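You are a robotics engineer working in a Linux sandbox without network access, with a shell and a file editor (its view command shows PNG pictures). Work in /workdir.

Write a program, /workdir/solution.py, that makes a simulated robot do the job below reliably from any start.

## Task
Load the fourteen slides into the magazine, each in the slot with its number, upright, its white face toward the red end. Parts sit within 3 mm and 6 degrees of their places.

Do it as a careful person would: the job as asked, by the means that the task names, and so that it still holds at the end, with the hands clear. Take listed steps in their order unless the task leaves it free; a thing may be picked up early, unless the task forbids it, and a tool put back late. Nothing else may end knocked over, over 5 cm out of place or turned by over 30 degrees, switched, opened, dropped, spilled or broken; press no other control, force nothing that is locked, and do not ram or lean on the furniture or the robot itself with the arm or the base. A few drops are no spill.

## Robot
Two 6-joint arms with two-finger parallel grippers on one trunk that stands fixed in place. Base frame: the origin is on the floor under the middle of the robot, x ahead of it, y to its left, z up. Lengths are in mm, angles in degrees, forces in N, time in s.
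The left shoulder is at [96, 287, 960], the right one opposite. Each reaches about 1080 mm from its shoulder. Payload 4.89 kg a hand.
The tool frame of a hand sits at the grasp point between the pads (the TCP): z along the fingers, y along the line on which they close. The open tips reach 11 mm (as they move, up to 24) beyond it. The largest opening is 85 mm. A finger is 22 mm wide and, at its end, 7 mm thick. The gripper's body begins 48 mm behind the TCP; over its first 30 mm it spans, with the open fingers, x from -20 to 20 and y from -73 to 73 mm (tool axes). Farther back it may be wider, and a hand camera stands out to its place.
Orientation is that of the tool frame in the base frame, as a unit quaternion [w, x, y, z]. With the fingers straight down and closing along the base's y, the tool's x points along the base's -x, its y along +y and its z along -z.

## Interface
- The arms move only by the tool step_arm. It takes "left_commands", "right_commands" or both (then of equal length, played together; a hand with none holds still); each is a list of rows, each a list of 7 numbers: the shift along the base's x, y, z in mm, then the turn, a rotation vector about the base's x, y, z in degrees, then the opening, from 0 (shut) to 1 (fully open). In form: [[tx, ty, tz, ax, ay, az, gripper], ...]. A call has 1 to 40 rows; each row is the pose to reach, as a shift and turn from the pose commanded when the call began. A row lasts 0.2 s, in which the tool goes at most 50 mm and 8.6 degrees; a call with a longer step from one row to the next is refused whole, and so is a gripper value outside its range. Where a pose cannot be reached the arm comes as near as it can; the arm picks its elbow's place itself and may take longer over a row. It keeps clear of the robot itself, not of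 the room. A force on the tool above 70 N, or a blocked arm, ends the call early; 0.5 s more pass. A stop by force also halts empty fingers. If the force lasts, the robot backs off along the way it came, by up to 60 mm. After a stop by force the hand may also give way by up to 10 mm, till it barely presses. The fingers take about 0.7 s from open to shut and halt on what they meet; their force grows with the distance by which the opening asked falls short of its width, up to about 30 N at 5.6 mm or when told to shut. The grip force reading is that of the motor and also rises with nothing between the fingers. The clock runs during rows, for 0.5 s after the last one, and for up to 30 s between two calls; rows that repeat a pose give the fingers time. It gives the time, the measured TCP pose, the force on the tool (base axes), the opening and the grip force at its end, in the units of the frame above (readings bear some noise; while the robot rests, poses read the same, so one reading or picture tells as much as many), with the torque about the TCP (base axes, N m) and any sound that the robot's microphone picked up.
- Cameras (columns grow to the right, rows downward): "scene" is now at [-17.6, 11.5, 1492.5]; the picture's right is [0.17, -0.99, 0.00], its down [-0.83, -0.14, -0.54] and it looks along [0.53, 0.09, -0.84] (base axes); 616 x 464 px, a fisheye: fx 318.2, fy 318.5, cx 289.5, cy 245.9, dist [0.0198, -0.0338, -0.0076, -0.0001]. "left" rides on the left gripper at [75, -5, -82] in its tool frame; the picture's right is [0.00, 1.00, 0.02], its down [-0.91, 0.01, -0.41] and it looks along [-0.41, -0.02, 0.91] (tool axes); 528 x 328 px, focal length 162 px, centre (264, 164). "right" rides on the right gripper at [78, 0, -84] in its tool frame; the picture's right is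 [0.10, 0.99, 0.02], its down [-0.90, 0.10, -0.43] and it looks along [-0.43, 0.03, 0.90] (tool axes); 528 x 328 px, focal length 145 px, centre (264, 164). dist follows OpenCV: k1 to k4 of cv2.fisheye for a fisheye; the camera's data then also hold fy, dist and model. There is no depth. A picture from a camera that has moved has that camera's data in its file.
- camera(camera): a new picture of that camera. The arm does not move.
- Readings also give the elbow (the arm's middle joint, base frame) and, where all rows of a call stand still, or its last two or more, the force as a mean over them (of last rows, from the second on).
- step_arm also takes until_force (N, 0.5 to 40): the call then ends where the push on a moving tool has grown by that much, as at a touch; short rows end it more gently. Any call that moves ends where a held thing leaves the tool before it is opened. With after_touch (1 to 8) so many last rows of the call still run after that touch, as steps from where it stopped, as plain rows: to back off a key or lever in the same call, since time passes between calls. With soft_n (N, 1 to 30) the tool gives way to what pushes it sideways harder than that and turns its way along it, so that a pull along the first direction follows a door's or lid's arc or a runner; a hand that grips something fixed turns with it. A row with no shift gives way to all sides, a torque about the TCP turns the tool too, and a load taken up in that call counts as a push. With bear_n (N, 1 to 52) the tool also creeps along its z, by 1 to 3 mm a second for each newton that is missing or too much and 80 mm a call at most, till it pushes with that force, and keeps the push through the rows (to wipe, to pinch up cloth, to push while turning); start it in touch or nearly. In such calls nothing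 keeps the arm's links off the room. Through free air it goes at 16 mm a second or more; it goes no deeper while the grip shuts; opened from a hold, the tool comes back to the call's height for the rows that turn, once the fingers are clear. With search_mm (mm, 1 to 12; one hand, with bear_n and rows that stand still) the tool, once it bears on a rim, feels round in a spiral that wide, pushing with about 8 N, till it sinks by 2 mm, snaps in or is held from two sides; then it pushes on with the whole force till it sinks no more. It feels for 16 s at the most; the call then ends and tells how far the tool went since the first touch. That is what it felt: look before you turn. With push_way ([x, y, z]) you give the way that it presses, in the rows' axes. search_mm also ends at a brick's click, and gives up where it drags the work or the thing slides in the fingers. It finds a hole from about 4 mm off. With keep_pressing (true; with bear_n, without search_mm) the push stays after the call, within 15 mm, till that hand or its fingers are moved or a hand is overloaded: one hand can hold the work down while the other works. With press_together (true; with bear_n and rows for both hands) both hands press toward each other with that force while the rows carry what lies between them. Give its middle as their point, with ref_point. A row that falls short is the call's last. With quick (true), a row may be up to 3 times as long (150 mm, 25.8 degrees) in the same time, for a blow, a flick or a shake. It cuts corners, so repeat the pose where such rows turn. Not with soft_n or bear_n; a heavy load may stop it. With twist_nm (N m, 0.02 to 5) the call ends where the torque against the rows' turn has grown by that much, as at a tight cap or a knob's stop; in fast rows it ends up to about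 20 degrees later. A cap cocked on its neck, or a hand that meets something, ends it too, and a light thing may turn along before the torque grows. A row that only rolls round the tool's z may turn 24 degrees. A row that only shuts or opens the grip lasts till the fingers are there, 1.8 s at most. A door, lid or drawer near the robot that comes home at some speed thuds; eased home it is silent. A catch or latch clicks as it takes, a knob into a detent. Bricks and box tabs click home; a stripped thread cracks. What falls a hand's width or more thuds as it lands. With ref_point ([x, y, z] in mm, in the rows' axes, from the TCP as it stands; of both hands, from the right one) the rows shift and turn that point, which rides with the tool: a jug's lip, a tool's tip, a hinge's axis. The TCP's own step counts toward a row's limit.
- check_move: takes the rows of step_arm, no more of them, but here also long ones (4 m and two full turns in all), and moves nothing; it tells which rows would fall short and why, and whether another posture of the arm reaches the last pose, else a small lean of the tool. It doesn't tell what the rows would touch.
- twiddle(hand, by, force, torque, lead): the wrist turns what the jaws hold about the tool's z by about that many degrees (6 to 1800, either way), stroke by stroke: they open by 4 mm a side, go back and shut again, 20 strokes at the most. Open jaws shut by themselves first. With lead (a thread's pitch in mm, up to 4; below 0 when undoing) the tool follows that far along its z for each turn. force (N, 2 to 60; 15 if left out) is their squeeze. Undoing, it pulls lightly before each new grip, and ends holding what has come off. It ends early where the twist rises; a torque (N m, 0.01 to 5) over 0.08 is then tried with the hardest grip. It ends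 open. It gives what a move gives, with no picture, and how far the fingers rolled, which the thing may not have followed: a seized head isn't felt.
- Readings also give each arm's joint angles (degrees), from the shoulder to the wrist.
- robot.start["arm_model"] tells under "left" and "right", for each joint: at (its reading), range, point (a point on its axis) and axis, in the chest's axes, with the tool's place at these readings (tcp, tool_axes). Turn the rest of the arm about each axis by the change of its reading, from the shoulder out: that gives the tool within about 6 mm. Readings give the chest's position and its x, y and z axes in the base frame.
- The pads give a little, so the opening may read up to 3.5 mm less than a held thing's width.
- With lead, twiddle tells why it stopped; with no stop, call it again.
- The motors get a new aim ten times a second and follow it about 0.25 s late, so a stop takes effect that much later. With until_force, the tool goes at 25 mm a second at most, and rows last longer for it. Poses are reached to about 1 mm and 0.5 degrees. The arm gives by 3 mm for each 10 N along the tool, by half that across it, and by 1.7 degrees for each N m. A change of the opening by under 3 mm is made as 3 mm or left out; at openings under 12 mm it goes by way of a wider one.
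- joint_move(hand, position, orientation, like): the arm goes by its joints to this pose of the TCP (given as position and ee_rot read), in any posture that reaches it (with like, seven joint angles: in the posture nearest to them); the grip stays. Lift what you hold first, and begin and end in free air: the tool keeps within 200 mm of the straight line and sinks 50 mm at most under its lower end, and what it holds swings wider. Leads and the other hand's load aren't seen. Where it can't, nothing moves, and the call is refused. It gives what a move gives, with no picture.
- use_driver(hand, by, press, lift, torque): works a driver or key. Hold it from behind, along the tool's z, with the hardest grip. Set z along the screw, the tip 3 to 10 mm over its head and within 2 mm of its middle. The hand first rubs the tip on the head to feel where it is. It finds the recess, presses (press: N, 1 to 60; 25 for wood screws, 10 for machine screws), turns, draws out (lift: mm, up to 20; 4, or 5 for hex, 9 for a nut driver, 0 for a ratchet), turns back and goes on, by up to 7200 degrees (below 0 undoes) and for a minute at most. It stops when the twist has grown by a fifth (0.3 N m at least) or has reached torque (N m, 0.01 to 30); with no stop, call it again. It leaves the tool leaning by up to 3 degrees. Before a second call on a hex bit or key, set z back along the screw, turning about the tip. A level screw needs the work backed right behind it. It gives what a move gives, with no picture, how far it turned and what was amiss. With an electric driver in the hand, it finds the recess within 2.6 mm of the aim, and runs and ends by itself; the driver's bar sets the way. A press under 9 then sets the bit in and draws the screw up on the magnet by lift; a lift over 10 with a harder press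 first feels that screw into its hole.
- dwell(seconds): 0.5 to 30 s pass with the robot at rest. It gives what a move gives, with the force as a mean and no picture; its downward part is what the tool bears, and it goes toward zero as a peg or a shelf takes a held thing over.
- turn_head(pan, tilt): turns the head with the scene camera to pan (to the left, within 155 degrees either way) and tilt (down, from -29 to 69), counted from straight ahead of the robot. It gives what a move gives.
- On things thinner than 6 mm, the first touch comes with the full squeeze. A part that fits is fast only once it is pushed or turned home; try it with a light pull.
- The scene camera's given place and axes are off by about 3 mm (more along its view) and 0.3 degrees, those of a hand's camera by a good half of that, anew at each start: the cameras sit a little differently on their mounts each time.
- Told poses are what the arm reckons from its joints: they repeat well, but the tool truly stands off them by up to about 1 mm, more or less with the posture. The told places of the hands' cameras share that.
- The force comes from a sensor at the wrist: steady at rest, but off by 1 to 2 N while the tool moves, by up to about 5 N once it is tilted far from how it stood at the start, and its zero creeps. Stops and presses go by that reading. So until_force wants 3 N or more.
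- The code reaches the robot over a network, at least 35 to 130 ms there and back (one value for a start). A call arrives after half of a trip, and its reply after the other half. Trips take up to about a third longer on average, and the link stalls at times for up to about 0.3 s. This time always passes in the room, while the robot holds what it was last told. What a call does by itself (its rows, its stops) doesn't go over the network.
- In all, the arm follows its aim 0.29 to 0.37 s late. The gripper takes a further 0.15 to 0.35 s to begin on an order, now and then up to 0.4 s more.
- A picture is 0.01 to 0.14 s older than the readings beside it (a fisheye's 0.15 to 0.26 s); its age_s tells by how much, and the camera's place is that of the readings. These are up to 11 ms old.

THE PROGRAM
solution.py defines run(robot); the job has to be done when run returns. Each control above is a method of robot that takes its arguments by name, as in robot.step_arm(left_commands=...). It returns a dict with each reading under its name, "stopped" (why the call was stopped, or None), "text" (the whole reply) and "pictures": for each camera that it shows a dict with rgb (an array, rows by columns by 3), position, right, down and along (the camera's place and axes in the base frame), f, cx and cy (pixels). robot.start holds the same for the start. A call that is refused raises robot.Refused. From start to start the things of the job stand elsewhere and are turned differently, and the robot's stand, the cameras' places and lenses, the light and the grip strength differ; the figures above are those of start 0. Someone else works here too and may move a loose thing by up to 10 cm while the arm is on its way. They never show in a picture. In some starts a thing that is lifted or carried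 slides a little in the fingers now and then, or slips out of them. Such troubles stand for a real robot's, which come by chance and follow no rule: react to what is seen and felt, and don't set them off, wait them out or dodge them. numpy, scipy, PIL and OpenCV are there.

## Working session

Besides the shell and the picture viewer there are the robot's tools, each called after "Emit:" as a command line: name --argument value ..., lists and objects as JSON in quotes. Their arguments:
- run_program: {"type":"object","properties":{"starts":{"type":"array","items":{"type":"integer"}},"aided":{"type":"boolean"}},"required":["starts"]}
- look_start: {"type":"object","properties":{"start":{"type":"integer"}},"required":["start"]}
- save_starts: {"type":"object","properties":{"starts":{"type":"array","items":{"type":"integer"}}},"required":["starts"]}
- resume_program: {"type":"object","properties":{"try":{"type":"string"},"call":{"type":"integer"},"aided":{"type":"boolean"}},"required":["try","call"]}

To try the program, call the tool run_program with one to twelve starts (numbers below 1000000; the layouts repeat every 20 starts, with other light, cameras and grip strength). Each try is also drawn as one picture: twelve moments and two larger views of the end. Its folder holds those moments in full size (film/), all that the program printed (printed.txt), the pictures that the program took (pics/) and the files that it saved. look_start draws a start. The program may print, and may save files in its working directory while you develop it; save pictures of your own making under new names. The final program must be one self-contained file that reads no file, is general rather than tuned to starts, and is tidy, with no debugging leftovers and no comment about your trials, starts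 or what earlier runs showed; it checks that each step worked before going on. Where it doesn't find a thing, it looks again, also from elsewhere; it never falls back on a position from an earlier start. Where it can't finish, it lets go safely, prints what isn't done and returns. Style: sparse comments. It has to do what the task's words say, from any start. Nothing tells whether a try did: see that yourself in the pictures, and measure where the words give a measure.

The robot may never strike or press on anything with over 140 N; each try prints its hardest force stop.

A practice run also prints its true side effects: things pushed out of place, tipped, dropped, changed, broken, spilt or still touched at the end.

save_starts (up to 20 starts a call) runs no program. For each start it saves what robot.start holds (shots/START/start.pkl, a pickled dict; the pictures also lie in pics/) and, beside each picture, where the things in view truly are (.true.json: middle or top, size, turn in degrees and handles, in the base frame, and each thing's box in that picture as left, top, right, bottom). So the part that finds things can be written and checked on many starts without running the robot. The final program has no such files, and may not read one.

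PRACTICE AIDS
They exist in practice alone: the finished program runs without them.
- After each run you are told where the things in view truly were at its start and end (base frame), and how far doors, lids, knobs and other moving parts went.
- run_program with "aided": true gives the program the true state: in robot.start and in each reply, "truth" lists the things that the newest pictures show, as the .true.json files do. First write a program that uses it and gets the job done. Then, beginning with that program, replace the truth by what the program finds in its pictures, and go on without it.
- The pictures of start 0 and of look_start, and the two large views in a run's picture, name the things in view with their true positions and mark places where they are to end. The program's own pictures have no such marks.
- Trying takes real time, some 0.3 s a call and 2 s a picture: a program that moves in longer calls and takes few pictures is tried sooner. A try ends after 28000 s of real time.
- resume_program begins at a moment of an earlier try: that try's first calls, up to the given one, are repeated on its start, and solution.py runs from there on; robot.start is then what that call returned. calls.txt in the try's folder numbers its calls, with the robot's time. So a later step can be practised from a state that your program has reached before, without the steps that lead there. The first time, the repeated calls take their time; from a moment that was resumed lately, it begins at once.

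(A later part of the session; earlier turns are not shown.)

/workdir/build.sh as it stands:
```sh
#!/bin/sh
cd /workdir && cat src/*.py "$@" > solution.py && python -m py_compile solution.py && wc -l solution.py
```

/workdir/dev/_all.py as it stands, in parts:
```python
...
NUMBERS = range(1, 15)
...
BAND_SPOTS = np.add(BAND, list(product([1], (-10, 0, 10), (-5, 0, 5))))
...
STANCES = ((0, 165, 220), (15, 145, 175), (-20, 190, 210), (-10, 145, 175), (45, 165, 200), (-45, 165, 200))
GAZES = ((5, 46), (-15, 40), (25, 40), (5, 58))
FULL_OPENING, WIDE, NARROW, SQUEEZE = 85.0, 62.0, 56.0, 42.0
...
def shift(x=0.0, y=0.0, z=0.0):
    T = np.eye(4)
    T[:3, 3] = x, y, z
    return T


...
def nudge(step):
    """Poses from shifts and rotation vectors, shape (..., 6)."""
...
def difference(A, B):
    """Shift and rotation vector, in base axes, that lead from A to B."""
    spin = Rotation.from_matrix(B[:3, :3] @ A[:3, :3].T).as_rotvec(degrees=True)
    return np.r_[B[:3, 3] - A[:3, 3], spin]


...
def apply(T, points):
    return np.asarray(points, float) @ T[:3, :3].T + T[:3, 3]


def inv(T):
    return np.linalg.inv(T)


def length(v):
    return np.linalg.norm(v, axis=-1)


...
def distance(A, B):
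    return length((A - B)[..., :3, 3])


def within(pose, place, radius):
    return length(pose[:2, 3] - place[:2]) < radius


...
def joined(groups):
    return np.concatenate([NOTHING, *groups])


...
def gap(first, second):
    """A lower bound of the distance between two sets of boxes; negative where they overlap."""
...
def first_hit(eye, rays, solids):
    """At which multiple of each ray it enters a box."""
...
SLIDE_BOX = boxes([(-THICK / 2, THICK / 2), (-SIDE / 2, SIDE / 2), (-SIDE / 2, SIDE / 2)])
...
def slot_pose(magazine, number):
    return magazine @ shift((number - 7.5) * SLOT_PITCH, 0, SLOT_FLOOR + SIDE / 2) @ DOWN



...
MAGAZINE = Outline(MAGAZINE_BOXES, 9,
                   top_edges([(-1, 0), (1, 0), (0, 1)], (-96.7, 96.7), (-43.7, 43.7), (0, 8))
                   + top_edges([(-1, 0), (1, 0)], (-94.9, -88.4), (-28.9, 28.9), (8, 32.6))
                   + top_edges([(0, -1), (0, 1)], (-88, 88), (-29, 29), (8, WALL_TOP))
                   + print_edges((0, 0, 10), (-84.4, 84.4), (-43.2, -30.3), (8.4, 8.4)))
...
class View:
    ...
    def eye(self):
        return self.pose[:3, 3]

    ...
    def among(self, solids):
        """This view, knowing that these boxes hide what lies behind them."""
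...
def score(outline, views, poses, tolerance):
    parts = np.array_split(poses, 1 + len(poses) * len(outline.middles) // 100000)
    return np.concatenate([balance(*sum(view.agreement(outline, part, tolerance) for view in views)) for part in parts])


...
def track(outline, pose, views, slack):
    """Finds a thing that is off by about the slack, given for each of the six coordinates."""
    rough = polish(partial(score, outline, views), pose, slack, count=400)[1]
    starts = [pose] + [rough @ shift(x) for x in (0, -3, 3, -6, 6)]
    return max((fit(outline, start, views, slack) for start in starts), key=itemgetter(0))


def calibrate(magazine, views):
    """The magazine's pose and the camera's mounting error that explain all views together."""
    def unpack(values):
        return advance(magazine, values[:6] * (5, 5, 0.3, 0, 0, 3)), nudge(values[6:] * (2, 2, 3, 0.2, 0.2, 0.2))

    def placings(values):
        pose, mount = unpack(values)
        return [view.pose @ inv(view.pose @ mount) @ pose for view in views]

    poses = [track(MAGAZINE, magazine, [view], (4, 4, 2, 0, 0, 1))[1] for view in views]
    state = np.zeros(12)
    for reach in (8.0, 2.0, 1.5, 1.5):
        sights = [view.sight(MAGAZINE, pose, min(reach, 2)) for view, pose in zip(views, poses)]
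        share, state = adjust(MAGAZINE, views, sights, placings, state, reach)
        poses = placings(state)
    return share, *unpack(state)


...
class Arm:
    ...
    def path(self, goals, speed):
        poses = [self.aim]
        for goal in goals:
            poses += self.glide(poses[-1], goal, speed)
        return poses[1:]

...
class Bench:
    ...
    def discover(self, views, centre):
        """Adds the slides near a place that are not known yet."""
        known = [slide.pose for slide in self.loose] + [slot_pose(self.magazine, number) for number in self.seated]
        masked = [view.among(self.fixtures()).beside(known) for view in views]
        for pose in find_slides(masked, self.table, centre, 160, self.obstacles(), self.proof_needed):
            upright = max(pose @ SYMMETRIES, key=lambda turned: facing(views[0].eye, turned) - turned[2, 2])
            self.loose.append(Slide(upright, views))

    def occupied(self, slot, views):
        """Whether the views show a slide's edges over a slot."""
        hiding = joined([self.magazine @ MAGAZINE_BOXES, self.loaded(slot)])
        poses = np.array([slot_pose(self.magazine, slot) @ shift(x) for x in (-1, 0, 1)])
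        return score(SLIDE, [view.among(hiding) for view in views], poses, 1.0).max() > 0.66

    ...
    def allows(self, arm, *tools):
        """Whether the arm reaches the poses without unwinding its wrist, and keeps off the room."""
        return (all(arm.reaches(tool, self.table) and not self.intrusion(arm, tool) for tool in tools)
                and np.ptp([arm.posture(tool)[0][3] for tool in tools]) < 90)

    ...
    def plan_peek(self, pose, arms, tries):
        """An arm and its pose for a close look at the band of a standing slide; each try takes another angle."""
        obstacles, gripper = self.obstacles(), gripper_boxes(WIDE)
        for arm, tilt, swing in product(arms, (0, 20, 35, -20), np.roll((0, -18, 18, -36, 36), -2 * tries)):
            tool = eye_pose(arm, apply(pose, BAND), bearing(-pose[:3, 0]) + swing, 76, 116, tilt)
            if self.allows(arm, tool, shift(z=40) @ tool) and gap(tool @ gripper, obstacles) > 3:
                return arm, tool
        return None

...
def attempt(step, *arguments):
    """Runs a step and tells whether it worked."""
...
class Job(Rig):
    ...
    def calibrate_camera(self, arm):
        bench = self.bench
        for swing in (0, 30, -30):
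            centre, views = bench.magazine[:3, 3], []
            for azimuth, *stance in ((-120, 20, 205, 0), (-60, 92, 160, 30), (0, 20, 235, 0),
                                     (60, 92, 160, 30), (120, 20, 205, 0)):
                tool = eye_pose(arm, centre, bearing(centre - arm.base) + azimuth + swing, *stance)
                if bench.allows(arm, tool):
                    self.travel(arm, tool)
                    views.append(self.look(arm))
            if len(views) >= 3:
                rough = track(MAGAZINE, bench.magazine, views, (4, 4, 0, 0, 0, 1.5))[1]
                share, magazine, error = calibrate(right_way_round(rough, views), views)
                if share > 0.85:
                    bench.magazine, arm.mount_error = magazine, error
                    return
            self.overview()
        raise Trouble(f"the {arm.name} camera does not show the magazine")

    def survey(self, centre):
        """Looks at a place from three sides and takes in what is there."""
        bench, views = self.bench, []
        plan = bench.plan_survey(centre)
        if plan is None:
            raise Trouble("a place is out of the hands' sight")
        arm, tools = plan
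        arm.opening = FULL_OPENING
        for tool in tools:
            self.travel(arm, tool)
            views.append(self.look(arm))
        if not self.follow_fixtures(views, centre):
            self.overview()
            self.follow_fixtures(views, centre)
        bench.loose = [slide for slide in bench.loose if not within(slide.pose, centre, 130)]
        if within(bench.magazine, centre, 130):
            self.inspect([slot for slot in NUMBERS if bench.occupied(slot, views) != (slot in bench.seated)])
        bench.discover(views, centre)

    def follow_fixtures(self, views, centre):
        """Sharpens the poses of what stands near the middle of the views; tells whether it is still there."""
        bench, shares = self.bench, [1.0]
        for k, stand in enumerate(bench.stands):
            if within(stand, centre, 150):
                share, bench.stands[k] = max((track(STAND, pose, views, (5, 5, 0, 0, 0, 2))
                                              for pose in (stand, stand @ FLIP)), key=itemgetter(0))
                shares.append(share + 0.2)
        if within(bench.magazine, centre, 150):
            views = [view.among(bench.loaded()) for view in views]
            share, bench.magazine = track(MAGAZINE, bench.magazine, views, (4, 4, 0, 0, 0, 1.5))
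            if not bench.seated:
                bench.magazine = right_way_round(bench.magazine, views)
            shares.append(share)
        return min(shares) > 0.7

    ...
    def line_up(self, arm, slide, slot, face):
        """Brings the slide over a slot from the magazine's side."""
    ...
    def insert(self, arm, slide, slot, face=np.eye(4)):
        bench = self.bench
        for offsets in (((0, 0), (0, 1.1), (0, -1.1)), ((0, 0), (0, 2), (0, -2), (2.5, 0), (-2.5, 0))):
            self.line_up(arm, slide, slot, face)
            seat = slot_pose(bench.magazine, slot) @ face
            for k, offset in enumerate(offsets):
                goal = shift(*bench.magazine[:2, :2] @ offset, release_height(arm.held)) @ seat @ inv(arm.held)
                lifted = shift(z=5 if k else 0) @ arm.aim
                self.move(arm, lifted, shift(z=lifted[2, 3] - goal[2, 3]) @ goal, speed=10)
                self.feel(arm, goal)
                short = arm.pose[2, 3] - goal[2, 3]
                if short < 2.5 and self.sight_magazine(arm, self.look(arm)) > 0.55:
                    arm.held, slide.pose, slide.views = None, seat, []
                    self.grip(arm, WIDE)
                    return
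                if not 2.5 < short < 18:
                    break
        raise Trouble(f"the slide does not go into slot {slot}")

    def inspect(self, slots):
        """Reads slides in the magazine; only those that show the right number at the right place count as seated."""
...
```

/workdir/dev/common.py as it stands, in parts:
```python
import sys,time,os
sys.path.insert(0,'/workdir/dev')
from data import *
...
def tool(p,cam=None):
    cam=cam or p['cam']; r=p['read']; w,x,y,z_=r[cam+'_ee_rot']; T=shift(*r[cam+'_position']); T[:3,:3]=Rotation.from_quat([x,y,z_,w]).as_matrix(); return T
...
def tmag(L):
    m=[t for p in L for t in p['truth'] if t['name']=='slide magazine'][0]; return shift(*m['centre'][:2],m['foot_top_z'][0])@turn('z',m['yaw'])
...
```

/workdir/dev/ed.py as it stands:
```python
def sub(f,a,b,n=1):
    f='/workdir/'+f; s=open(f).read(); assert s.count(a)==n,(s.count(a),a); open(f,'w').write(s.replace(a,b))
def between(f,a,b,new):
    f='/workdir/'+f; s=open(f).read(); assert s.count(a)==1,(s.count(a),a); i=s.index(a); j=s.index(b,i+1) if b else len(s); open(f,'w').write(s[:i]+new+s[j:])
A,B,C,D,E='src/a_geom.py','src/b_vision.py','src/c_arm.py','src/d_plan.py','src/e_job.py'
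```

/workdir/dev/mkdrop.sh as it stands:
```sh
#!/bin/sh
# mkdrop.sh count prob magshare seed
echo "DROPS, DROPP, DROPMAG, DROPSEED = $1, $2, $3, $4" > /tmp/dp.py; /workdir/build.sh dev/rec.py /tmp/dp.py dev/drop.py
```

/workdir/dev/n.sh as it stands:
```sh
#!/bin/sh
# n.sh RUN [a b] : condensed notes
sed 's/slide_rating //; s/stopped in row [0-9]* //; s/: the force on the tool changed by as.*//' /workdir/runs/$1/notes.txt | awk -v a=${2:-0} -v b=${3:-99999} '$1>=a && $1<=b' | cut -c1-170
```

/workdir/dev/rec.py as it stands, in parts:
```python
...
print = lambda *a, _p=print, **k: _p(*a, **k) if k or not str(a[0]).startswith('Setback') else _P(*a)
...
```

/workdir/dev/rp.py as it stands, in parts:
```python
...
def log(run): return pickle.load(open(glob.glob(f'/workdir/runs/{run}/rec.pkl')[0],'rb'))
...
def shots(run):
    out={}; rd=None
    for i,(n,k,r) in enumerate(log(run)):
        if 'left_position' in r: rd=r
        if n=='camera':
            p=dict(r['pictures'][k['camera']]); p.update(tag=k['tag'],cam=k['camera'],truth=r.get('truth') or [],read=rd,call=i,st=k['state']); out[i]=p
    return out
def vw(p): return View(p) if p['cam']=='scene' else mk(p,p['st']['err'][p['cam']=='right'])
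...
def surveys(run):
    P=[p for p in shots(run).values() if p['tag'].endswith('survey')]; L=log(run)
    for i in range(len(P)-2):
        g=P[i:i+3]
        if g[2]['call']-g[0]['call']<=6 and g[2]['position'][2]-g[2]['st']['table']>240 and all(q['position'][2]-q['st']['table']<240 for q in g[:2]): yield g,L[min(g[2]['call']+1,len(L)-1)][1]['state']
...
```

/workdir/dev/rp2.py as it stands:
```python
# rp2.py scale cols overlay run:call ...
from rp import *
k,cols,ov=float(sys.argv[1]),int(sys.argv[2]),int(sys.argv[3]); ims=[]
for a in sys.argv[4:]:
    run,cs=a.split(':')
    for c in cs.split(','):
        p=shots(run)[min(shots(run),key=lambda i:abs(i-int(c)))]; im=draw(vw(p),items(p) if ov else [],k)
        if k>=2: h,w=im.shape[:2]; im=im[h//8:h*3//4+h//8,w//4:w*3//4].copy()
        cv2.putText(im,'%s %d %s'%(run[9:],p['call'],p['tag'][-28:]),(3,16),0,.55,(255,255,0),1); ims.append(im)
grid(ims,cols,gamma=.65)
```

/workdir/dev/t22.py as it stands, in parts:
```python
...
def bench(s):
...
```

```bash
cd /workdir && cat > dev/t50.py <<'EOF'
from rp import *
offs=np.arange(-110,111,2)
for run in sys.argv[1:]:
    P=[p for p in shots(run).values() if p['tag'].endswith('line_up')]
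    out=[]
    for p in P:
        st=p['st']; h=st['held'][p['cam']=='right']
        tm=[t for t in p['truth'] if t['name']=='slide magazine']
        if not tm: continue
        true=tmag([p]); d=apply(inv(st['mag']),true[:3,3])
        if length(d[:2])>3: 
            continue
        row=[]
        for s in (0,7,-12,24,-50,90):
            m=st['mag']@shift(s)
            hid=joined([slot_pose(m,n)@SLIDE_BOX for n in st['seated']]+[tool(p)@h@SLIDE_BOX])
            v=[vw(p).among(hid)]
            sc=score(MAGAZINE,v,m@nudge(np.outer(offs,np.eye(6)[0])),1.5)
            near=abs(offs)<3
            row.append('%+.2f%s'%(sc[abs(offs)>5].max()-sc[near].max(),'' if abs(offs[sc.argmax()]+s)<3 else '!'))
        out.append(row)
    print(run); 
    for k in range(6): print('  ',' '.join(r[k] for r in out))
EOF
cd dev && time python t50.py 017_start20 017_start3 017_start40 017_start8 013_start41 019_start42
```

```text
017_start20
   -0.04 -0.10 -0.07 -0.05 -0.10 -0.09 -0.02 -0.05 +0.06! +0.09! -0.03 -0.04 +0.02! -0.06 -0.10 -0.08
   +0.03 +0.10 +0.05 +0.03 +0.13 +0.05 -0.02! +0.13 +0.05! +0.05! +0.02 +0.07 +0.01! +0.08 +0.06 +0.10
   +0.20 +0.50 +0.24 +0.26 +0.29 +0.51 +0.51 +0.07 +0.10! +0.15! +0.50 +0.02! +0.40! +0.06 +0.27 +0.22
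   +0.15 +0.10 +0.17 +0.11 +0.15 +0.15 +0.08 +0.01! +0.08! +0.06! +0.04 +0.09 +0.04! +0.11 +0.13 +0.18
   +0.57 +0.21 +0.48 +0.14! +0.59 +0.58 +0.31 +0.10 +0.12! +0.10! +0.54! +0.03! +0.22 +0.06 +0.54 +0.51
   +0.44 +0.32 +0.43 +0.27 +0.44 +0.37 +0.30 -0.01! +0.05! +0.08! +0.20 +0.09 +0.18! +0.02! +0.32 +0.23
017_start3
   -0.05 -0.06 -0.04 -0.09 +0.01! -0.11 -0.07 +0.02! -0.00 -0.04 -0.09 -0.12 -0.05 -0.00
   +0.08! +0.12 +0.05 +0.08 +0.06 +0.26 +0.08 +0.06! +0.01! +0.03! +0.06 +0.21 +0.07 +0.10
   +0.41 +0.33 +0.17 +0.25 +0.50 +0.16 +0.15 +0.50! +0.35 +0.08 +0.32 +0.12 +0.25 +0.02
   +0.08 +0.15 +0.09 +0.15 +0.13! +0.42 +0.13 +0.01! -0.00! +0.06 +0.12 +0.32 +0.11 +0.10!
   +0.19 +0.69 +0.56 +0.65 +0.49! +0.21 +0.49 +0.20! +0.11 +0.06! +0.63 +0.17 +0.67 +0.07
   +0.26 +0.50 +0.45 +0.46 +0.29! +0.33 +0.30 +0.22! +0.15! +0.10 +0.33 +0.47 +0.40 +0.06!
017_start40
   -0.07 -0.08 -0.03 -0.05 -0.05 -0.06 -0.07 -0.05 +0.02! +0.06! -0.06 +0.00! -0.06 -0.04 +0.02! -0.05
   +0.08 +0.10 +0.05 +0.07 +0.05 +0.07 +0.05 +0.02 +0.07! +0.04! +0.06 +0.01! +0.08 +0.07 +0.00 +0.06
   +0.08 +0.08 +0.09 +0.41! +0.49 +0.19 +0.34 +0.50 +0.06! +0.07! +0.34 +0.04 +0.08 +0.04! +0.46! +0.08
   +0.20 +0.10 +0.11 +0.03 +0.08 +0.12 +0.13 +0.08 +0.05! +0.04! +0.12 +0.04! +0.09 +0.07 +0.02! +0.10
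   +0.68 +0.17 +0.61 +0.23 +0.29 +0.64 +0.62 +0.26 +0.06! +0.09! +0.57 +0.06 +0.63 +0.07 +0.50 +0.58
   +0.52 +0.19 +0.34 +0.19 +0.24 +0.38 +0.27 +0.32 +0.09! +0.04! +0.22 +0.10! +0.36 +0.06 +0.17! +0.21
017_start8
   -0.10 -0.01 -0.15 -0.04 -0.07 -0.07 +0.02! +0.03! -0.10 -0.07 -0.06 -0.08 +0.09! -0.08
   +0.10 +0.14! +0.18 +0.05 +0.05 +0.05 +0.04! +0.07! +0.09 +0.27! +0.06 +0.07 -0.00! +0.06
   +0.24 +0.02 +0.21 +0.18 +0.13 +0.16! +0.08 +0.23! +0.30 +0.03 +0.20 +0.28 +0.46! +0.50
   +0.29 +0.12! +0.32 +0.06 +0.13 +0.09! +0.01! +0.00! +0.10 +0.19 +0.12 +0.13 +0.02! +0.09
   +0.46 +0.09 +0.40 +0.60 +0.60 +0.27 +0.13! +0.21! +0.60 +0.13 +0.64 +0.65 +0.22! +0.54
   +0.60 +0.10 +0.35 +0.35 +0.21 +0.26 +0.18! +0.19! +0.30 +0.19! +0.35 +0.35 +0.13! +0.20
013_start41
   
   
   
   
   
   
019_start42
   -0.07 +0.07! -0.07 +0.01! -0.07 +0.03! -0.08 -0.06 -0.03 -0.05 -0.08 -0.03 +0.00! -0.09
   +0.07 +0.07! +0.09 +0.01! +0.10 +0.06! +0.04 +0.07 +0.16! +0.05 +0.05 +0.14 +0.07! +0.07
   +0.18 +0.08! +0.12 +0.03! +0.19 +0.32! +0.27 +0.12 +0.10 +0.14 +0.44 +0.03 +0.04 +0.14
   +0.20 +0.08! +0.08 +0.01! +0.13 -0.01! +0.17 +0.11 +0.06! +0.13 +0.05 +0.04 +0.06! +0.18
   +0.65 +0.11! +0.56 +0.09 +0.45 +0.15! +0.30 +0.60 +0.05! +0.60 +0.20 +0.10 +0.06 +0.58
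   +0.48 +0.15! +0.41 +0.15! +0.34 +0.14! +0.25 +0.43 +0.10! +0.30 +0.19 +0.07! +0.05! +0.15
real	0m47.888s
user	0m45.601s
sys	0m3.542s
```

```bash
cd /workdir && cat > dev/t51.py <<'EOF'
from rp import *
offs=np.arange(-110,111,2)
for run in sys.argv[1:]:
    print(run)
    for g,st in surveys(run):
        try: true=tmag(g)
        except Exception: continue
        if distance(true,st['mag'])>3: continue
        if length(np.array(g[2]['position'][:2])-true[:2,3])>150: continue
        row=[]
        for s in (0,7,-12,24,-50,90):
            m=st['mag']@shift(s)
            hid=joined([slot_pose(m,n)@SLIDE_BOX for n in st['seated']])
            v=[vw(p).among(hid) for p in g]
            sh,q=track(MAGAZINE,m,v,(4,4,0,0,0,1.5))
            sc=score(MAGAZINE,v,q@nudge(np.outer(offs,np.eye(6)[0])),1.5)
            sh2,q2=track(MAGAZINE,q@shift(offs[sc.argmax()]),v,(4,4,0,0,0,1.5))
            row.append('%.2f/%2.0f>%.2f/%2.0f'%(sh,distance(q,true),sh2,distance(q2,true)))
        print('  ',g[0]['call'],len(st['seated']),' '.join(row),flush=True)
EOF
cd dev && time python t51.py 017_start20 017_start3 017_start40 017_start8 019_start42 019_start60
```

```text
017_start20
   249 7 0.96/ 1>0.96/ 1 0.96/ 1>0.96/ 1 0.95/ 1>0.95/ 1 0.92/ 3>0.92/ 1 0.81/40>0.95/ 1 0.71/67>0.93/ 3
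   255 7 0.97/ 0>0.97/ 0 0.97/ 0>0.97/ 0 0.96/ 0>0.96/ 0 0.95/ 0>0.95/ 0 0.79/42>0.96/ 0 0.70/81>0.94/ 1
   501 14 0.95/ 0>0.95/ 0 0.96/ 1>0.96/ 1 0.95/ 1>0.95/ 1 0.95/ 2>0.95/ 2 0.78/51>0.95/ 1 0.75/72>0.94/ 2
017_start3
   276 8 0.95/ 1>0.95/ 1 0.95/ 1>0.95/ 1 0.93/ 1>0.94/ 1 0.85/12>0.93/ 1 0.72/28>0.94/ 1 0.78/75>0.93/ 1
   473 14 0.97/ 0>0.97/ 0 0.97/ 0>0.97/ 0 0.96/ 0>0.96/ 0 0.88/13>0.96/ 0 0.74/23>0.96/ 0 0.73/75>0.94/ 0
017_start40
   248 7 0.90/ 1>0.90/ 1 0.91/ 1>0.91/ 1 0.90/ 1>0.90/ 1 0.84/ 2>0.89/ 1 0.66/46>0.90/ 1 0.65/68>0.88/ 1
   517 14 0.93/ 2>0.94/ 2 0.93/ 2>0.93/ 2 0.93/ 2>0.93/ 2 0.93/ 2>0.93/ 2 0.71/49>0.92/ 2 0.68/78>0.91/ 2
017_start8
   380 14 0.94/ 1>0.94/ 1 0.94/ 1>0.93/ 1 0.93/ 1>0.93/ 1 0.85/12>0.93/ 1 0.70/32>0.93/ 1 0.69/75>0.92/ 1
019_start42
   132 2 0.93/ 1>0.93/ 1 0.93/ 1>0.93/ 1 0.93/ 1>0.93/ 1 0.85/15>0.92/ 1 0.75/64>0.92/ 1 0.66/81>0.92/ 1
   151 3 0.93/ 1>0.93/ 1 0.93/ 1>0.93/ 1 0.93/ 1>0.93/ 1 0.84/15>0.92/ 1 0.72/69>0.92/ 0 0.69/78>0.92/ 1
   199 3 0.93/ 1>0.93/ 1 0.93/ 1>0.93/ 1 0.93/ 1>0.93/ 1 0.82/21>0.92/ 1 0.76/63>0.91/ 0 0.64/87>0.92/ 1
   261 4 0.92/ 1>0.92/ 1 0.92/ 1>0.92/ 1 0.93/ 1>0.93/ 1 0.80/12>0.91/ 1 0.74/57>0.91/ 0 0.67/87>0.92/ 1
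   499 14 0.93/ 1>0.93/ 1 0.93/ 1>0.93/ 1 0.92/ 1>0.91/ 1 0.80/19>0.92/ 1 0.79/37>0.93/ 0 0.69/76>0.91/ 1
019_start60
   145 3 0.93/ 2>0.93/ 2 0.93/ 2>0.92/ 2 0.93/ 2>0.93/ 2 0.91/ 2>0.91/ 2 0.76/27>0.94/ 2 0.73/73>0.92/ 2
   440 12 0.89/ 2>0.89/ 2 0.90/ 2>0.90/ 2 0.89/ 2>0.91/ 2 0.89/ 2>0.89/ 2 0.72/51>0.90/ 2 0.62/63>0.88/ 3
   474 12 0.96/ 2>0.96/ 2 0.95/ 2>0.95/ 2 0.96/ 2>0.96/ 2 0.92/ 2>0.92/ 2 0.80/42>0.94/ 2 0.67/73>0.91/ 2
   593 14 0.95/ 1>0.95/ 1 0.96/ 1>0.96/ 1 0.95/ 1>0.95/ 1 0.93/ 1>0.93/ 1 0.79/43>0.94/ 1 0.66/72>0.92/ 1
real	1m9.764s
user	1m9.193s
sys	0m1.510s
```

```bash
cd /workdir && cat > /tmp/e.py <<'EOF'
import sys; sys.path.insert(0,'/workdir/dev')
from ed import *
sub(B,'''def calibrate(magazine, views):''','''def track_magazine(pose, views):
    """Tracks the magazine; as its slots look alike, every shift along it is tried too."""
    share, pose = track(MAGAZINE, pose, views, (4, 4, 0, 0, 0, 1.5))
    shifted = np.array([pose @ shift(x) for x in range(-110, 111, 2)])
    likeliest = shifted[score(MAGAZINE, views, shifted, 1.5).argmax()]
    return max((share, pose), track(MAGAZINE, likeliest, views, (4, 4, 0, 0, 0, 1.5)), key=itemgetter(0))


def calibrate(magazine, views):''')
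sub(E,'''rough = track(MAGAZINE, bench.magazine, views, (4, 4, 0, 0, 0, 1.5))[1]''','''rough = track_magazine(bench.magazine, views)[1]''')
sub(E,'''share, bench.magazine = track(MAGAZINE, bench.magazine, views, (4, 4, 0, 0, 0, 1.5))''','''share, bench.magazine = track_magazine(bench.magazine, views)''')
sub(E,'''shares.append(share + 0.2)''','''shares.append(share + 0.28)''')
sub(E,'''return min(shares) > 0.7''','''return min(shares) > 0.78''')
sub(E,'''        if within(bench.magazine, centre, 130):
            self.inspect([slot for slot in NUMBERS if bench.occupied(slot, views) != (slot in bench.seated)])
        bench.discover(views, centre)
''','''        bench.discover(views, centre)
        if within(bench.magazine, centre, 130):
            self.inspect([slot for slot in NUMBERS if bench.occupied(slot, views) != (slot in bench.seated)])
''')
sub(D,'''            if self.allows(arm, tool, shift(z=40) @ tool) and gap(tool @ gripper, obstacles) > 3:
                return arm, tool
''','''            eye = apply(tool, arm.told_mount[:3, 3])
            if (self.allows(arm, tool, shift(z=40) @ tool) and gap(tool @ gripper, obstacles) > 3
                    and first_hit(eye, apply(pose, BAND_SPOTS) - eye, obstacles).min() > 0.93):
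                return arm, tool
''')
sub(E,'''        for offsets in (((0, 0), (0, 1.1), (0, -1.1)), ((0, 0), (0, 2), (0, -2), (2.5, 0), (-2.5, 0))):
            self.line_up(arm, slide, slot, face)
''','''        for again, offsets in enumerate(PROBES):
            if again:
                self.survey(bench.magazine[:3, 3])
            self.line_up(arm, slide, slot, face)
''')
sub(A,'''GAZES = (''','''# Offsets along and across the magazine at which a slot is felt for, in two goes.
PROBES = (((0, 0), (0, 1.1), (0, -1.1)), ((0, 0), (0, 2), (0, -2), (2.5, 0), (-2.5, 0)))
GAZES = (''')
EOF
python /tmp/e.py && dev/mkdrop.sh 3 0.12 0.7 1
```

```text
1649 solution.py
```

```bash
cd /workdir && cat > /tmp/e.py <<'EOF'
import sys; sys.path.insert(0,'/workdir/dev')
from ed import *
sub(E,'''            if again:
                self.survey(bench.magazine[:3, 3])
''','''            if again:
                attempt(self.survey, bench.magazine[:3, 3])
''')
EOF
python /tmp/e.py && dev/mkdrop.sh 3 0.14 0.7 1; rm -rf runs/008* runs/009* runs/010* runs/011* runs/018*; df -h /workdir | tail -1
```

```text
1649 solution.py
/dev/vda        252G  6.3G   75G   8% /
```

Emit:
run_program --starts '[28,45,46,49]' --aided true

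```text
start 28: the program ran to its end; ended at 1267 s after 691 calls; force stops 0; side effects: none; picture: runs/020_start28/film.png
truly, at the start (base frame, mm): slide magazine middle [703.0, 55.0, 766.0], turned -9.0 degrees; mounted slide middle [941.0, 208.0, 809.0], turned 96.0 degrees; mounted slide middle [830.0, -151.0, 797.0], turned -91.0 degrees; mounted slide middle [812.0, 196.0, 785.0], turned 96.0 degrees; mounted slide middle [749.0, -150.0, 784.0], turned -91.0 degrees; mounted slide middle [753.0, -247.0, 784.0], turned -89.0 degrees; mounted slide middle [828.0, -229.0, 797.0], turned -91.0 degrees; mounted slide middle [926.0, 363.0, 809.0], turned -84.0 degrees; mounted slide middle [893.0, -230.0, 809.0], turned -91.0 degrees; mounted slide middle [789.0, 283.0, 784.0], turned 87.0 degrees; mounted slide middle [862.0, 357.0, 797.0], turned -84.0 degrees; mounted slide middle [827.0, -307.0, 797.0], turned 89.0 degrees; mounted slide middle [877.0, 202.0, 797.0], turned -84.0 degrees; mounted slide middle [895.0, -152.0, 809.0], turned 89.0 degrees; mounted slide middle [869.0, 279.0, 797.0], turned 96.0 degrees
truly, at the end (base frame, mm): slide magazine middle [703.0, 55.0, 766.0], turned -9.0 degrees; mounted slide middle [721.0, 52.0, 786.0], turned -99.0 degrees; mounted slide middle [638.0, 66.0, 786.0], turned -99.0 degrees; mounted slide middle [780.0, 43.0, 786.0], turned -99.0 degrees; mounted slide middle [685.0, 57.0, 786.0], turned -99.0 degrees; mounted slide middle [744.0, 48.0, 786.0], turned -100.0 degrees; mounted slide middle [662.0, 61.0, 786.0], turned -99.0 degrees; mounted slide middle [768.0, 45.0, 786.0], turned -100.0 degrees; mounted slide middle [697.0, 56.0, 786.0], turned -99.0 degrees; mounted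 slide middle [756.0, 46.0, 786.0], turned -99.0 degrees; mounted slide middle [626.0, 67.0, 786.0], turned -99.0 degrees; mounted slide middle [673.0, 59.0, 786.0], turned -100.0 degrees; mounted slide middle [649.0, 64.0, 786.0], turned -99.0 degrees; mounted slide middle [732.0, 49.0, 786.0], turned -99.0 degrees; mounted slide middle [709.0, 54.0, 786.0], turned -99.0 degrees
All slides are in their slots.
setbacks 8 round 0

start 45: the program ran to its end; ended at 202 s after 104 calls; force stops 0; side effects: none; picture: runs/020_start45/film.png
truly, at the start (base frame, mm): slide magazine middle [556.0, 162.0, 760.0], turned 40.0 degrees; mounted slide middle [659.0, 435.0, 778.0], turned 93.0 degrees; mounted slide middle [675.0, 367.0, 778.0], turned 97.0 degrees; mounted slide middle [789.0, 388.0, 803.0], turned -77.0 degrees; mounted slide middle [691.0, 526.0, 791.0], turned 103.0 degrees; mounted slide middle [726.0, 373.0, 791.0], turned 103.0 degrees; mounted slide middle [754.0, 540.0, 803.0], turned 103.0 degrees; mounted slide middle [708.0, 450.0, 791.0], turned -77.0 degrees; mounted slide middle [654.0, 20.0, 778.0], turned 104.0 degrees; mounted slide middle [781.0, -29.0, 803.0], turned -79.0 degrees; mounted slide middle [667.0, -61.0, 778.0], turned 96.0 degrees; mounted slide middle [702.0, 35.0, 791.0], turned -79.0 degrees; mounted slide middle [718.0, -41.0, 791.0], turned -79.0 degrees; mounted slide middle [766.0, 48.0, 803.0], turned 101.0 degrees; mounted slide middle [733.0, -118.0, 791.0], turned -79.0 degrees; sorting stand middle [718.0, -41.0, 766.0], turned -79.0 degrees
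truly, at the end (base frame, mm): slide magazine middle [556.0, 162.0, 760.0], turned 40.0 degrees; mounted slide middle [570.0, 174.0, 780.0], turned -50.0 degrees; mounted slide middle [386.0, 241.0, 770.0], turned -135.0 degrees; mounted slide middle [789.0, 388.0, 803.0], turned -77.0 degrees; mounted slide middle [691.0, 526.0, 791.0], turned 103.0 degrees; mounted slide middle [726.0, 373.0, 791.0], turned 103.0 degrees; mounted slide middle [754.0, 540.0, 803.0], turned 103.0 degrees; mounted slide middle [708.0, 450.0, 791.0], turned -77.0 degrees; mounted slide middle [654.0, 20.0, 778.0], turned 104.0 degrees; mounted slide middle [781.0, -29.0, 803.0], turned -79.0 degrees; mounted slide middle [667.0, -61.0, 778.0], turned 96.0 degrees; mounted slide middle [702.0, 35.0, 791.0], turned -79.0 degrees; mounted slide middle [718.0, -41.0, 791.0], turned -79.0 degrees; mounted slide middle [766.0, 48.0, 803.0], turned 101.0 degrees; mounted slide middle [733.0, -118.0, 791.0], turned -79.0 degrees
^^^^^^^^^^^^^^^^^^^^
  File "solution.py", line 1432, in line_up
    above = shift(z=64) @ slot_pose(bench.magazine, slot) @ face @ inv(arm.held)
                                                                   ~~~^^^^^^^^^^
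  File "solution.py", line 82, in inv
    return np.linalg.inv(T)
           ~~~~~~~~~~~~~^^^
    _assert_stacked_square(a)
    ~~~~~~~~~~~~~~~~~~~~~~^^^
    raise LinAlgError('%d-dimensional array given. Array must be '
            'at least two-dimensional' % a.ndim)
numpy.linalg.LinAlgError: 0-dimensional array given. Array must be at least two-dimensional

setbacks 0 round 0

start 46: the program ran to its end; ended at 729 s after 436 calls; force stops 0; side effects: none; picture: runs/020_start46/film.png
truly, at the start (base frame, mm): slide magazine middle [634.0, 104.0, 753.0], turned 88.0 degrees; mounted slide middle [740.0, -93.0, 795.0], turned 81.0 degrees; mounted slide middle [706.0, 359.0, 783.0], turned 93.0 degrees; mounted slide middle [767.0, 440.0, 795.0], turned -87.0 degrees; mounted slide middle [655.0, 342.0, 770.0], turned -89.0 degrees; mounted slide middle [710.0, 281.0, 783.0], turned 93.0 degrees; mounted slide middle [775.0, 284.0, 795.0], turned 93.0 degrees; mounted slide middle [676.0, -83.0, 783.0], turned -99.0 degrees; mounted slide middle [599.0, -149.0, 771.0], turned 81.0 degrees; mounted slide middle [602.0, -71.0, 770.0], turned 80.0 degrees; mounted slide middle [702.0, 437.0, 783.0], turned -87.0 degrees; mounted slide middle [663.0, -160.0, 783.0], turned 81.0 degrees; mounted slide middle [658.0, 268.0, 770.0], turned -83.0 degrees; mounted slide middle [727.0, -170.0, 795.0], turned -99.0 degrees; mounted slide middle [651.0, -237.0, 783.0], turned -99.0 degrees; sorting stand middle [663.0, -160.0, 758.0], turned -99.0 degrees
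truly, at the end (base frame, mm): slide magazine middle [634.0, 104.0, 753.0], turned 88.0 degrees; mounted slide middle [634.0, 121.0, 773.0], turned -2.0 degrees; mounted slide middle [632.0, 38.0, 773.0], turned -2.0 degrees; mounted slide middle [635.0, 182.0, 773.0], turned -2.0 degrees; mounted slide middle [634.0, 86.0, 773.0], turned -2.0 degrees; mounted slide middle [636.0, 146.0, 773.0], turned -2.0 degrees; mounted slide middle [632.0, 62.0, 773.0], turned -2.0 degrees; mounted slide middle [636.0, 170.0, 773.0], turned -1.0 degrees; mounted slide middle [633.0, 98.0, 773.0], turned -2.0 degrees; mounted slide middle [636.0, 158.0, 773.0], turned -2.0 degrees; mounted slide middle [632.0, 26.0, 773.0], turned -2.0 degrees; mounted slide middle [632.0, 74.0, 773.0], turned -2.0 degrees; mounted slide middle [633.0, 50.0, 773.0], turned -2.0 degrees; mounted slide middle [635.0, 134.0, 773.0], turned -2.0 degrees; mounted slide middle [633.0, 109.0, 773.0], turned -2.0 degrees
All slides are in their slots.
setbacks 0 round 0

start 49: the program ran to its end; ended at 984 s after 535 calls; force stops 0; side effects: none; picture: runs/020_start49/film.png
truly, at the start (base frame, mm): slide magazine middle [638.0, 38.0, 766.0], turned 111.0 degrees; mounted slide middle [674.0, 312.0, 784.0], turned 93.0 degrees; mounted slide middle [691.0, 236.0, 784.0], turned 101.0 degrees; mounted slide middle [700.0, 407.0, 797.0], turned 103.0 degrees; mounted slide middle [718.0, 331.0, 797.0], turned 103.0 degrees; mounted slide middle [763.0, 422.0, 809.0], turned 103.0 degrees; mounted slide middle [799.0, 270.0, 809.0], turned -77.0 degrees; mounted slide middle [735.0, 255.0, 797.0], turned -77.0 degrees; mounted slide middle [638.0, -122.0, 797.0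], turned -71.0 degrees; mounted slide middle [663.0, -196.0, 797.0], turned -71.0 degrees; mounted slide middle [565.0, -145.0, 784.0], turned -68.0 degrees; mounted slide middle [700.0, -101.0, 809.0], turned 109.0 degrees; mounted slide middle [688.0, -270.0, 797.0], turned 109.0 degrees; mounted slide middle [591.0, -228.0, 784.0], turned -81.0 degrees; mounted slide middle [725.0, -175.0, 809.0], turned 109.0 degrees; sorting stand middle [718.0, 331.0, 772.0], turned -77.0 degrees
truly, at the end (base frame, mm): slide magazine middle [638.0, 38.0, 766.0], turned 111.0 degrees; mounted slide middle [631.0, 55.0, 786.0], turned 21.0 degrees; mounted slide middle [661.0, -24.0, 786.0], turned 20.0 degrees; mounted slide middle [610.0, 111.0, 786.0], turned 21.0 degrees; mounted slide middle [645.0, 21.0, 786.0], turned 21.0 degrees; mounted slide middle [624.0, 77.0, 786.0], turned 21.0 degrees; mounted slide middle [653.0, -1.0, 786.0], turned 21.0 degrees; mounted slide middle [615.0, 100.0, 786.0], turned 21.0 degrees; mounted slide middle [641.0, 33.0, 786.0], turned 21.0 degrees; mounted slide middle [619.0, 89.0, 786.0], turned 21.0 degrees; mounted slide middle [666.0, -36.0, 786.0], turned 21.0 degrees; mounted slide middle [650.0, 10.0, 786.0], turned 21.0 degrees; mounted slide middle [657.0, -13.0, 786.0], turned 21.0 degrees; mounted slide middle [628.0, 66.0, 786.0], turned 21.0 degrees; mounted slide middle [637.0, 44.0, 786.0], turned 21.0 degrees
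All slides are in their slots.
setbacks 3 round 0
```

```bash
cd /workdir && dev/n.sh 020_start45 60 | tail -32; echo; dev/n.sh 020_start28 | grep -E 'DROP|Setback|TROUBLE|find_slides|DONE|inspect|STOP' | cut -c1-200; echo;  dev/n.sh 020_start49 | grep -E 'DROP|Setback|TROUBLE|find_slides|inspect' | cut -c1-200
```

```text
60 sight 0.82 
60 read_band 9 0.97 0.90 
60 plan_pick left [ 0.   0.  36.5  0.   0.   0. ] 62.0 slide [659. 435.  34.] n[ 1.   0.1 -0. ] z[-0. -0. -1.] 
62 sight 0.84 
62 read_band 9 0.97 0.91 
66 find_hold 0.73 d[ 0.2 -0.1 -0.1  0.   0.3  0. ] n=1 
66 read_band 9 0.95 0.90 
69 fit mag 0.91 [ 0.   0.1 -0.1] 
70 find_hold 0.75 d[-0.2  0.  -1.  -0.  -0.4  0.1] n=1 
70 read_band 9 0.96 0.91 
73 fit mag 0.91 [-0.2 -0.4  0. ] 
77 fit mag 0.92 [-0.  0. -0.] 
77 read_band 9 0.98 0.92 
77 load DONE 1 t=154 
79 sight 0.65 
81 sight 0.65 
83 sight 0.74 
83 read_band 2 0.98 0.97 
85 sight 0.79 
85 read_band 2 0.96 0.87 
85 plan_pick left [  0.    0.   36.5   0.    0.  180. ] 62.0 slide [675. 367.  34.] n[ 1.   0.1 -0. ] z[-0.  0. -1.] 
87 sight 0.66 
89 sight 0.62 
93 find_hold 0.41 d[-1.6  0.1  0.7  0.2 -3.5 -3.1] n=1 
96 fit mag 0.92 [-0.4  0.1  0.1] 
97 find_hold 0.67 d[ 0.8 -0.2  5.1 -0.3  2.1  0.5] n=1 
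99 STOP insert/feel/_dropping (left hand)
101 STOP insert/feel/_dropping (left hand)
103 STOP insert/feel/_dropping (left hand)
104 STOP insert/survey/travel/park/cross/move/_dropping (left hand): the held thing left the tool; the comma
104 TROUBLE survey the slide slipped out of the left hand
104 Setback: the slide slipped out of the left hand

9 STOP feel_table/feel/_dropping (right hand)
45 find_slides [ 825. -221.]: 0.79 0.75 0.73 0.68 0.66 0.64 0.56 
52 find_slides [869. 288.]: 0.81 0.81 0.77 0.73 0.69 0.67 0.65 
69 DROP [759.  56. 162.] n[ 1. -0. -0.] z[-0.  0. -1.] mag [ 54.  10. 162.]
69 TROUBLE load injected drop
69 Setback: injected drop
75 find_slides [759.  56.]:  
81 find_slides [703.  55.]:  
87 find_slides [869. 279.]: 0.82 0.79 0.77 0.85[774. 282.  13.] n[ 0.4  0.  -0.9] z[ 0.1 -1.   0. ] 0.67 0.64 0.62 
112 load DONE 1 t=236 
133 load DONE 2 t=263 
160 load DONE 3 t=313 
181 load DONE 4 t=341 
209 load DONE 5 t=383 
230 load DONE 6 t=411 
252 load DONE 7 t=444 
273 load DONE 8 t=472 
294 load DONE 9 t=499 
311 DROP [ 767. -202.  162.] n[-0.5 -0.9 -0. ] z[ 0. -0. -1.] mag [ 104. -243.  162.]
311 TROUBLE load injected drop
311 Setback: injected drop
317 find_slides [ 767. -202.]: 0.67 0.64[ 796. -197.   17.] n[ 0.2 -0.  -1. ] z[ 1.  -0.   0.2] 
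338 load DONE 10 t=569 
359 load DONE 11 t=596 
374 DROP [ 895. -152.  161.] n[ 1. -0.  0.] z[ 0. -0. -1.] mag [ 222. -173.  161.]
374 TROUBLE load injected drop
374 Setback: injected drop
380 find_slides [ 895. -152.]: 0.64[ 797. -196.   15.] n[ 0.2 -0.1 -1. ] z[1.  0.  0.2] 0.52[ 895. -217.   58.] n[-1.  0. -0.] z[-0. -1.  0.] 
389 TROUBLE plan_show the slide cannot be shown to the other hand
389 TROUBLE load the slide cannot be shown to the other hand
389 Setback: the slide cannot be shown to the other hand
392 STOP let_go/feel/_dropping (right hand)
399 find_slides [665. -65.]: 0.46 
402 inspect [9] seated 11 loose 3 
434 TROUBLE load a slide's number cannot be read
434 Setback: a slide's number cannot be read
438 STOP let_go/feel/_dropping (right hand)
445 find_slides [665. -65.]: 0.43 
451 STOP pick/feel/_dropping (left hand)
453 TROUBLE load the left hand did not get hold of the slide
453 Setback: the left hand did not get hold of the slide
460 find_slides [764. 281.]: 0.90[777. 283.  13.] n[-0.4 -0.   0.9] z[ 0.1 -1.   0. ] 
501 load DONE 12 t=900 
534 TROUBLE load a slide's number cannot be read
534 Setback: a slide's number cannot be read
538 STOP let_go/feel/_dropping (right hand)
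545 find_slides [664. -64.]: 0.94[636. -65.   2.] n[0. 0. 1.] z[ 0. -1.  0.] 
551 inspect [8, 9] seated 12 loose 2 
556 STOP pick/feel/_dropping (right hand)
584 load DONE 13 t=1076 
592 TROUBLE plan_handover no handover brings the slide upright
592 TROUBLE load no handover brings the slide upright
592 Setback: no handover brings the slide upright
595 STOP let_go/feel/_dropping (left hand)
603 find_slides [663. -65.]: 0.91[659. -65.   2.] n[0. 0. 1.] z[-0. -1.  0.] 
609 inspect [8, 9] seated 13 loose 1 
614 STOP pick/feel/_dropping (right hand)
642 load DONE 14 t=1192 
648 find_slides [704.  55.]:  
690 inspect range(1, 15) seated 14 loose 0 

48 find_slides [712. 330.]: 0.84 0.78 0.72 0.66 0.70 0.60 0.52 
55 find_slides [ 664. -195.]: 0.89 0.85 0.78 0.74 0.68 0.61 0.59 
264 DROP [628.  66. 161.] n[ 0.4 -0.9 -0. ] z[-0.  0. -1.] mag [ 30.   0. 161.]
264 TROUBLE load injected drop
264 Setback: injected drop
271 find_slides [628.  66.]: 0.80[478.  37.   2.] n[0. 0. 1.] z[ 1.   0.1 -0. ] 
274 inspect [1] seated 8 loose 6 
332 DROP [ 654. -195.  161.] n[-0.3  1.  -0. ] z[-0. -0. -1.] mag [-224.   68.  161.]
332 TROUBLE load injected drop
332 Setback: injected drop
338 find_slides [ 654. -195.]: 0.85[ 617. -144.   24.] n[-0.5 -0.1  0.8] z[-0.3  1.  -0. ] 0.70 0.63 
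400 TROUBLE plan_show the slide cannot be shown to the other hand
400 TROUBLE load the slide cannot be shown to the other hand
400 Setback: the slide cannot be shown to the other hand
410 find_slides [559. -22.]: 0.82[478.  37.   2.] n[0. 0. 1.] z[-1.  -0.1  0. ] 0.79[561. -22.   2.] n[ 0. -0. -1.] z[ 0. -1.  0.] 
492 find_slides [638.  38.]:  
534 inspect range(1, 15) seated 14 loose 0 
```

```bash
cd /workdir/dev && cat rp3.py; cat > t52.py <<'EOF'
from rp import *
L=log(sys.argv[1])
for i in range(int(sys.argv[2]),min(len(L),int(sys.argv[3])+1)):
    n,k,r=L[i]; st=k['state']
    if n=='camera':
        c=k['camera']; T=tool(shots(sys.argv[1])[i]) if c!='scene' else np.eye(4)
        ts=[t for t in r.get('truth',[]) if t['name']=='mounted slide' and length(np.array(t['centre'])-T[:3,3])<80]
        print(i,k['tag'],[(apply(inv(T),t['centre']).round(1),t.get('yaw'),t.get('size')) for t in ts], [difference(np.eye(4),h) for h in st['held'] if h is not None])
    else:
        c='left' if 'left_commands' in k else 'right'
        print(i,k['tag'],c,r[c+'_position'],r[c+'_width'],r[c+'_ft_force'],(r['stopped'] or '')[:60])
EOF
python t52.py 020_start45 85 104; python rp2.py 2.5 3 1 020_start45:87,89,93,96,97
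```

```text
# rp3.py cols run:call,... : tight crops round the held slide, with the hold believed after that call
from rp import *
ims=[]
for a in sys.argv[2:]:
    run,cs=a.split(':'); L=log(run)
    for c in map(int,cs.split(',')):
        p=shots(run)[c]; j=c+1
        while L[j][0]=='camera': j+=1
        st=L[j][1]['state']; v=vw(p); T=[tool(p,n)@h for n,h in zip(('left','right'),st['held']) if h is not None][0]
        k=3; im=draw(v,[(SLIDE,T,(255,0,255))],k); x,y=(v.project(T[:3,3])*k).astype(int); im=cv2.getRectSubPix(im,(330,300),(int(x),int(y)))
        cv2.putText(im,'%d %s'%(c,p['cam']),(3,16),0,.55,(255,255,0),1); ims.append(im)
        t=[t for t in p['truth'] if t['name']=='mounted slide' and length(T[:3,3]-t['centre'])<20]
        if t: print(c,(np.array(t[0]['centre'])-T[:3,3])@T[:3,:3],end='; ')
grid(ims,int(sys.argv[1]),gamma=.7)
85 examine/approach/sight_slide [(array([-3.9,  1.4, 47.7]), 97.0, [50.0, 3.0, 50.0]), (array([ 44.9, -14.4,  34.6]), 103.0, [50.0, 3.0, 50.0])] []
86 pick/approach/travel/cross/move/_dropping left [675.7, 367.0, 865.1] 62.2 [0.4, 0.2, 0.3] 
87 pick/approach/sight_slide [] []
88 pick/approach/ease/feel/_dropping left [675.3, 367.1, 829.9] 62.2 [0.1, -0.4, 0.4] 
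89 pick/approach/sight_slide [(array([ 0.5,  0.1, 51.9]), 97.0, [50.0, 3.0, 50.0]), (array([-50.9,  -0.4,  39.1]), 103.0, [50.0, 3.0, 50.0])] []
90 pick/feel/_dropping left [676.0, 367.1, 815.2] 62.2 [0.3, 0.6, 0.1] 
91 pick/close_on/grip/move/_dropping left [676.1, 367.2, 815.1] 50.0 [0.0, 0.5, 0.4] 
92 pick/move/_dropping left [676.0, 367.1, 839.7] 50.0 [0.4, -0.1, -0.7] 
93 pick/sight_hold [(array([ 0.7,  0.8, 36.7]), 97.0, [50.0, 3.0, 50.0]), (array([-50.6,  -0.7,  48.4]), 103.0, [50.0, 3.0, 50.0])] [array([   0.45,    0.  ,   37.22,    0.5 ,    0.57, -179.97])]
94 insert/line_up/travel/cross/move/_dropping left [504.7, 118.7, 906.7] 50.0 [0.1, 0.5, 0.2] 
95 insert/line_up/travel/cross/ease/feel/_dropping left [505.0, 118.7, 881.6] 50.0 [0.8, 0.5, 0.7] 
96 insert/line_up [(array([ 1.1, -0.3, 41.8]), -53.0, [50.0, 3.0, 50.0])] [array([ -1.16,   0.09,  37.96,  -5.94,  -0.81, 176.83])]
97 insert/line_up/sight_hold [(array([ 1.1, -0.3, 41.8]), -53.0, [50.0, 3.0, 50.0])] [array([ -1.16,   0.09,  37.96,  -5.94,  -0.81, 176.83])]
98 insert/move/_dropping left [505.4, 118.5, 881.6] 50.0 [1.0, 0.1, 0.8] 
99 insert/feel/_dropping left [505.4, 118.5, 839.4] 50.0 [1.3, 0.5, 1.3] stopped in row 11 (left hand): the force on the tool changed
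100 insert/move/_dropping left [504.4, 119.1, 844.6] 50.0 [-0.7, 0.4, -0.3] 
101 insert/feel/_dropping left [504.3, 119.4, 840.0] 50.0 [0.8, -1.0, 0.5] stopped in row 3 (left hand): the force on the tool changed 
102 insert/move/_dropping left [505.6, 118.1, 845.4] 50.0 [0.1, 0.6, -0.1] 
103 insert/feel/_dropping left [506.7, 118.1, 839.4] 50.0 [0.0, -0.6, 1.4] stopped in row 3 (left hand): the force on the tool changed 
104 insert/survey/travel/park/cross/move/_dropping left [520.3, 169.7, 1110.9] 41.1 [0.4, -0.3, -0.8] stopped in row 14 (left hand): the held thing left the tool;
```

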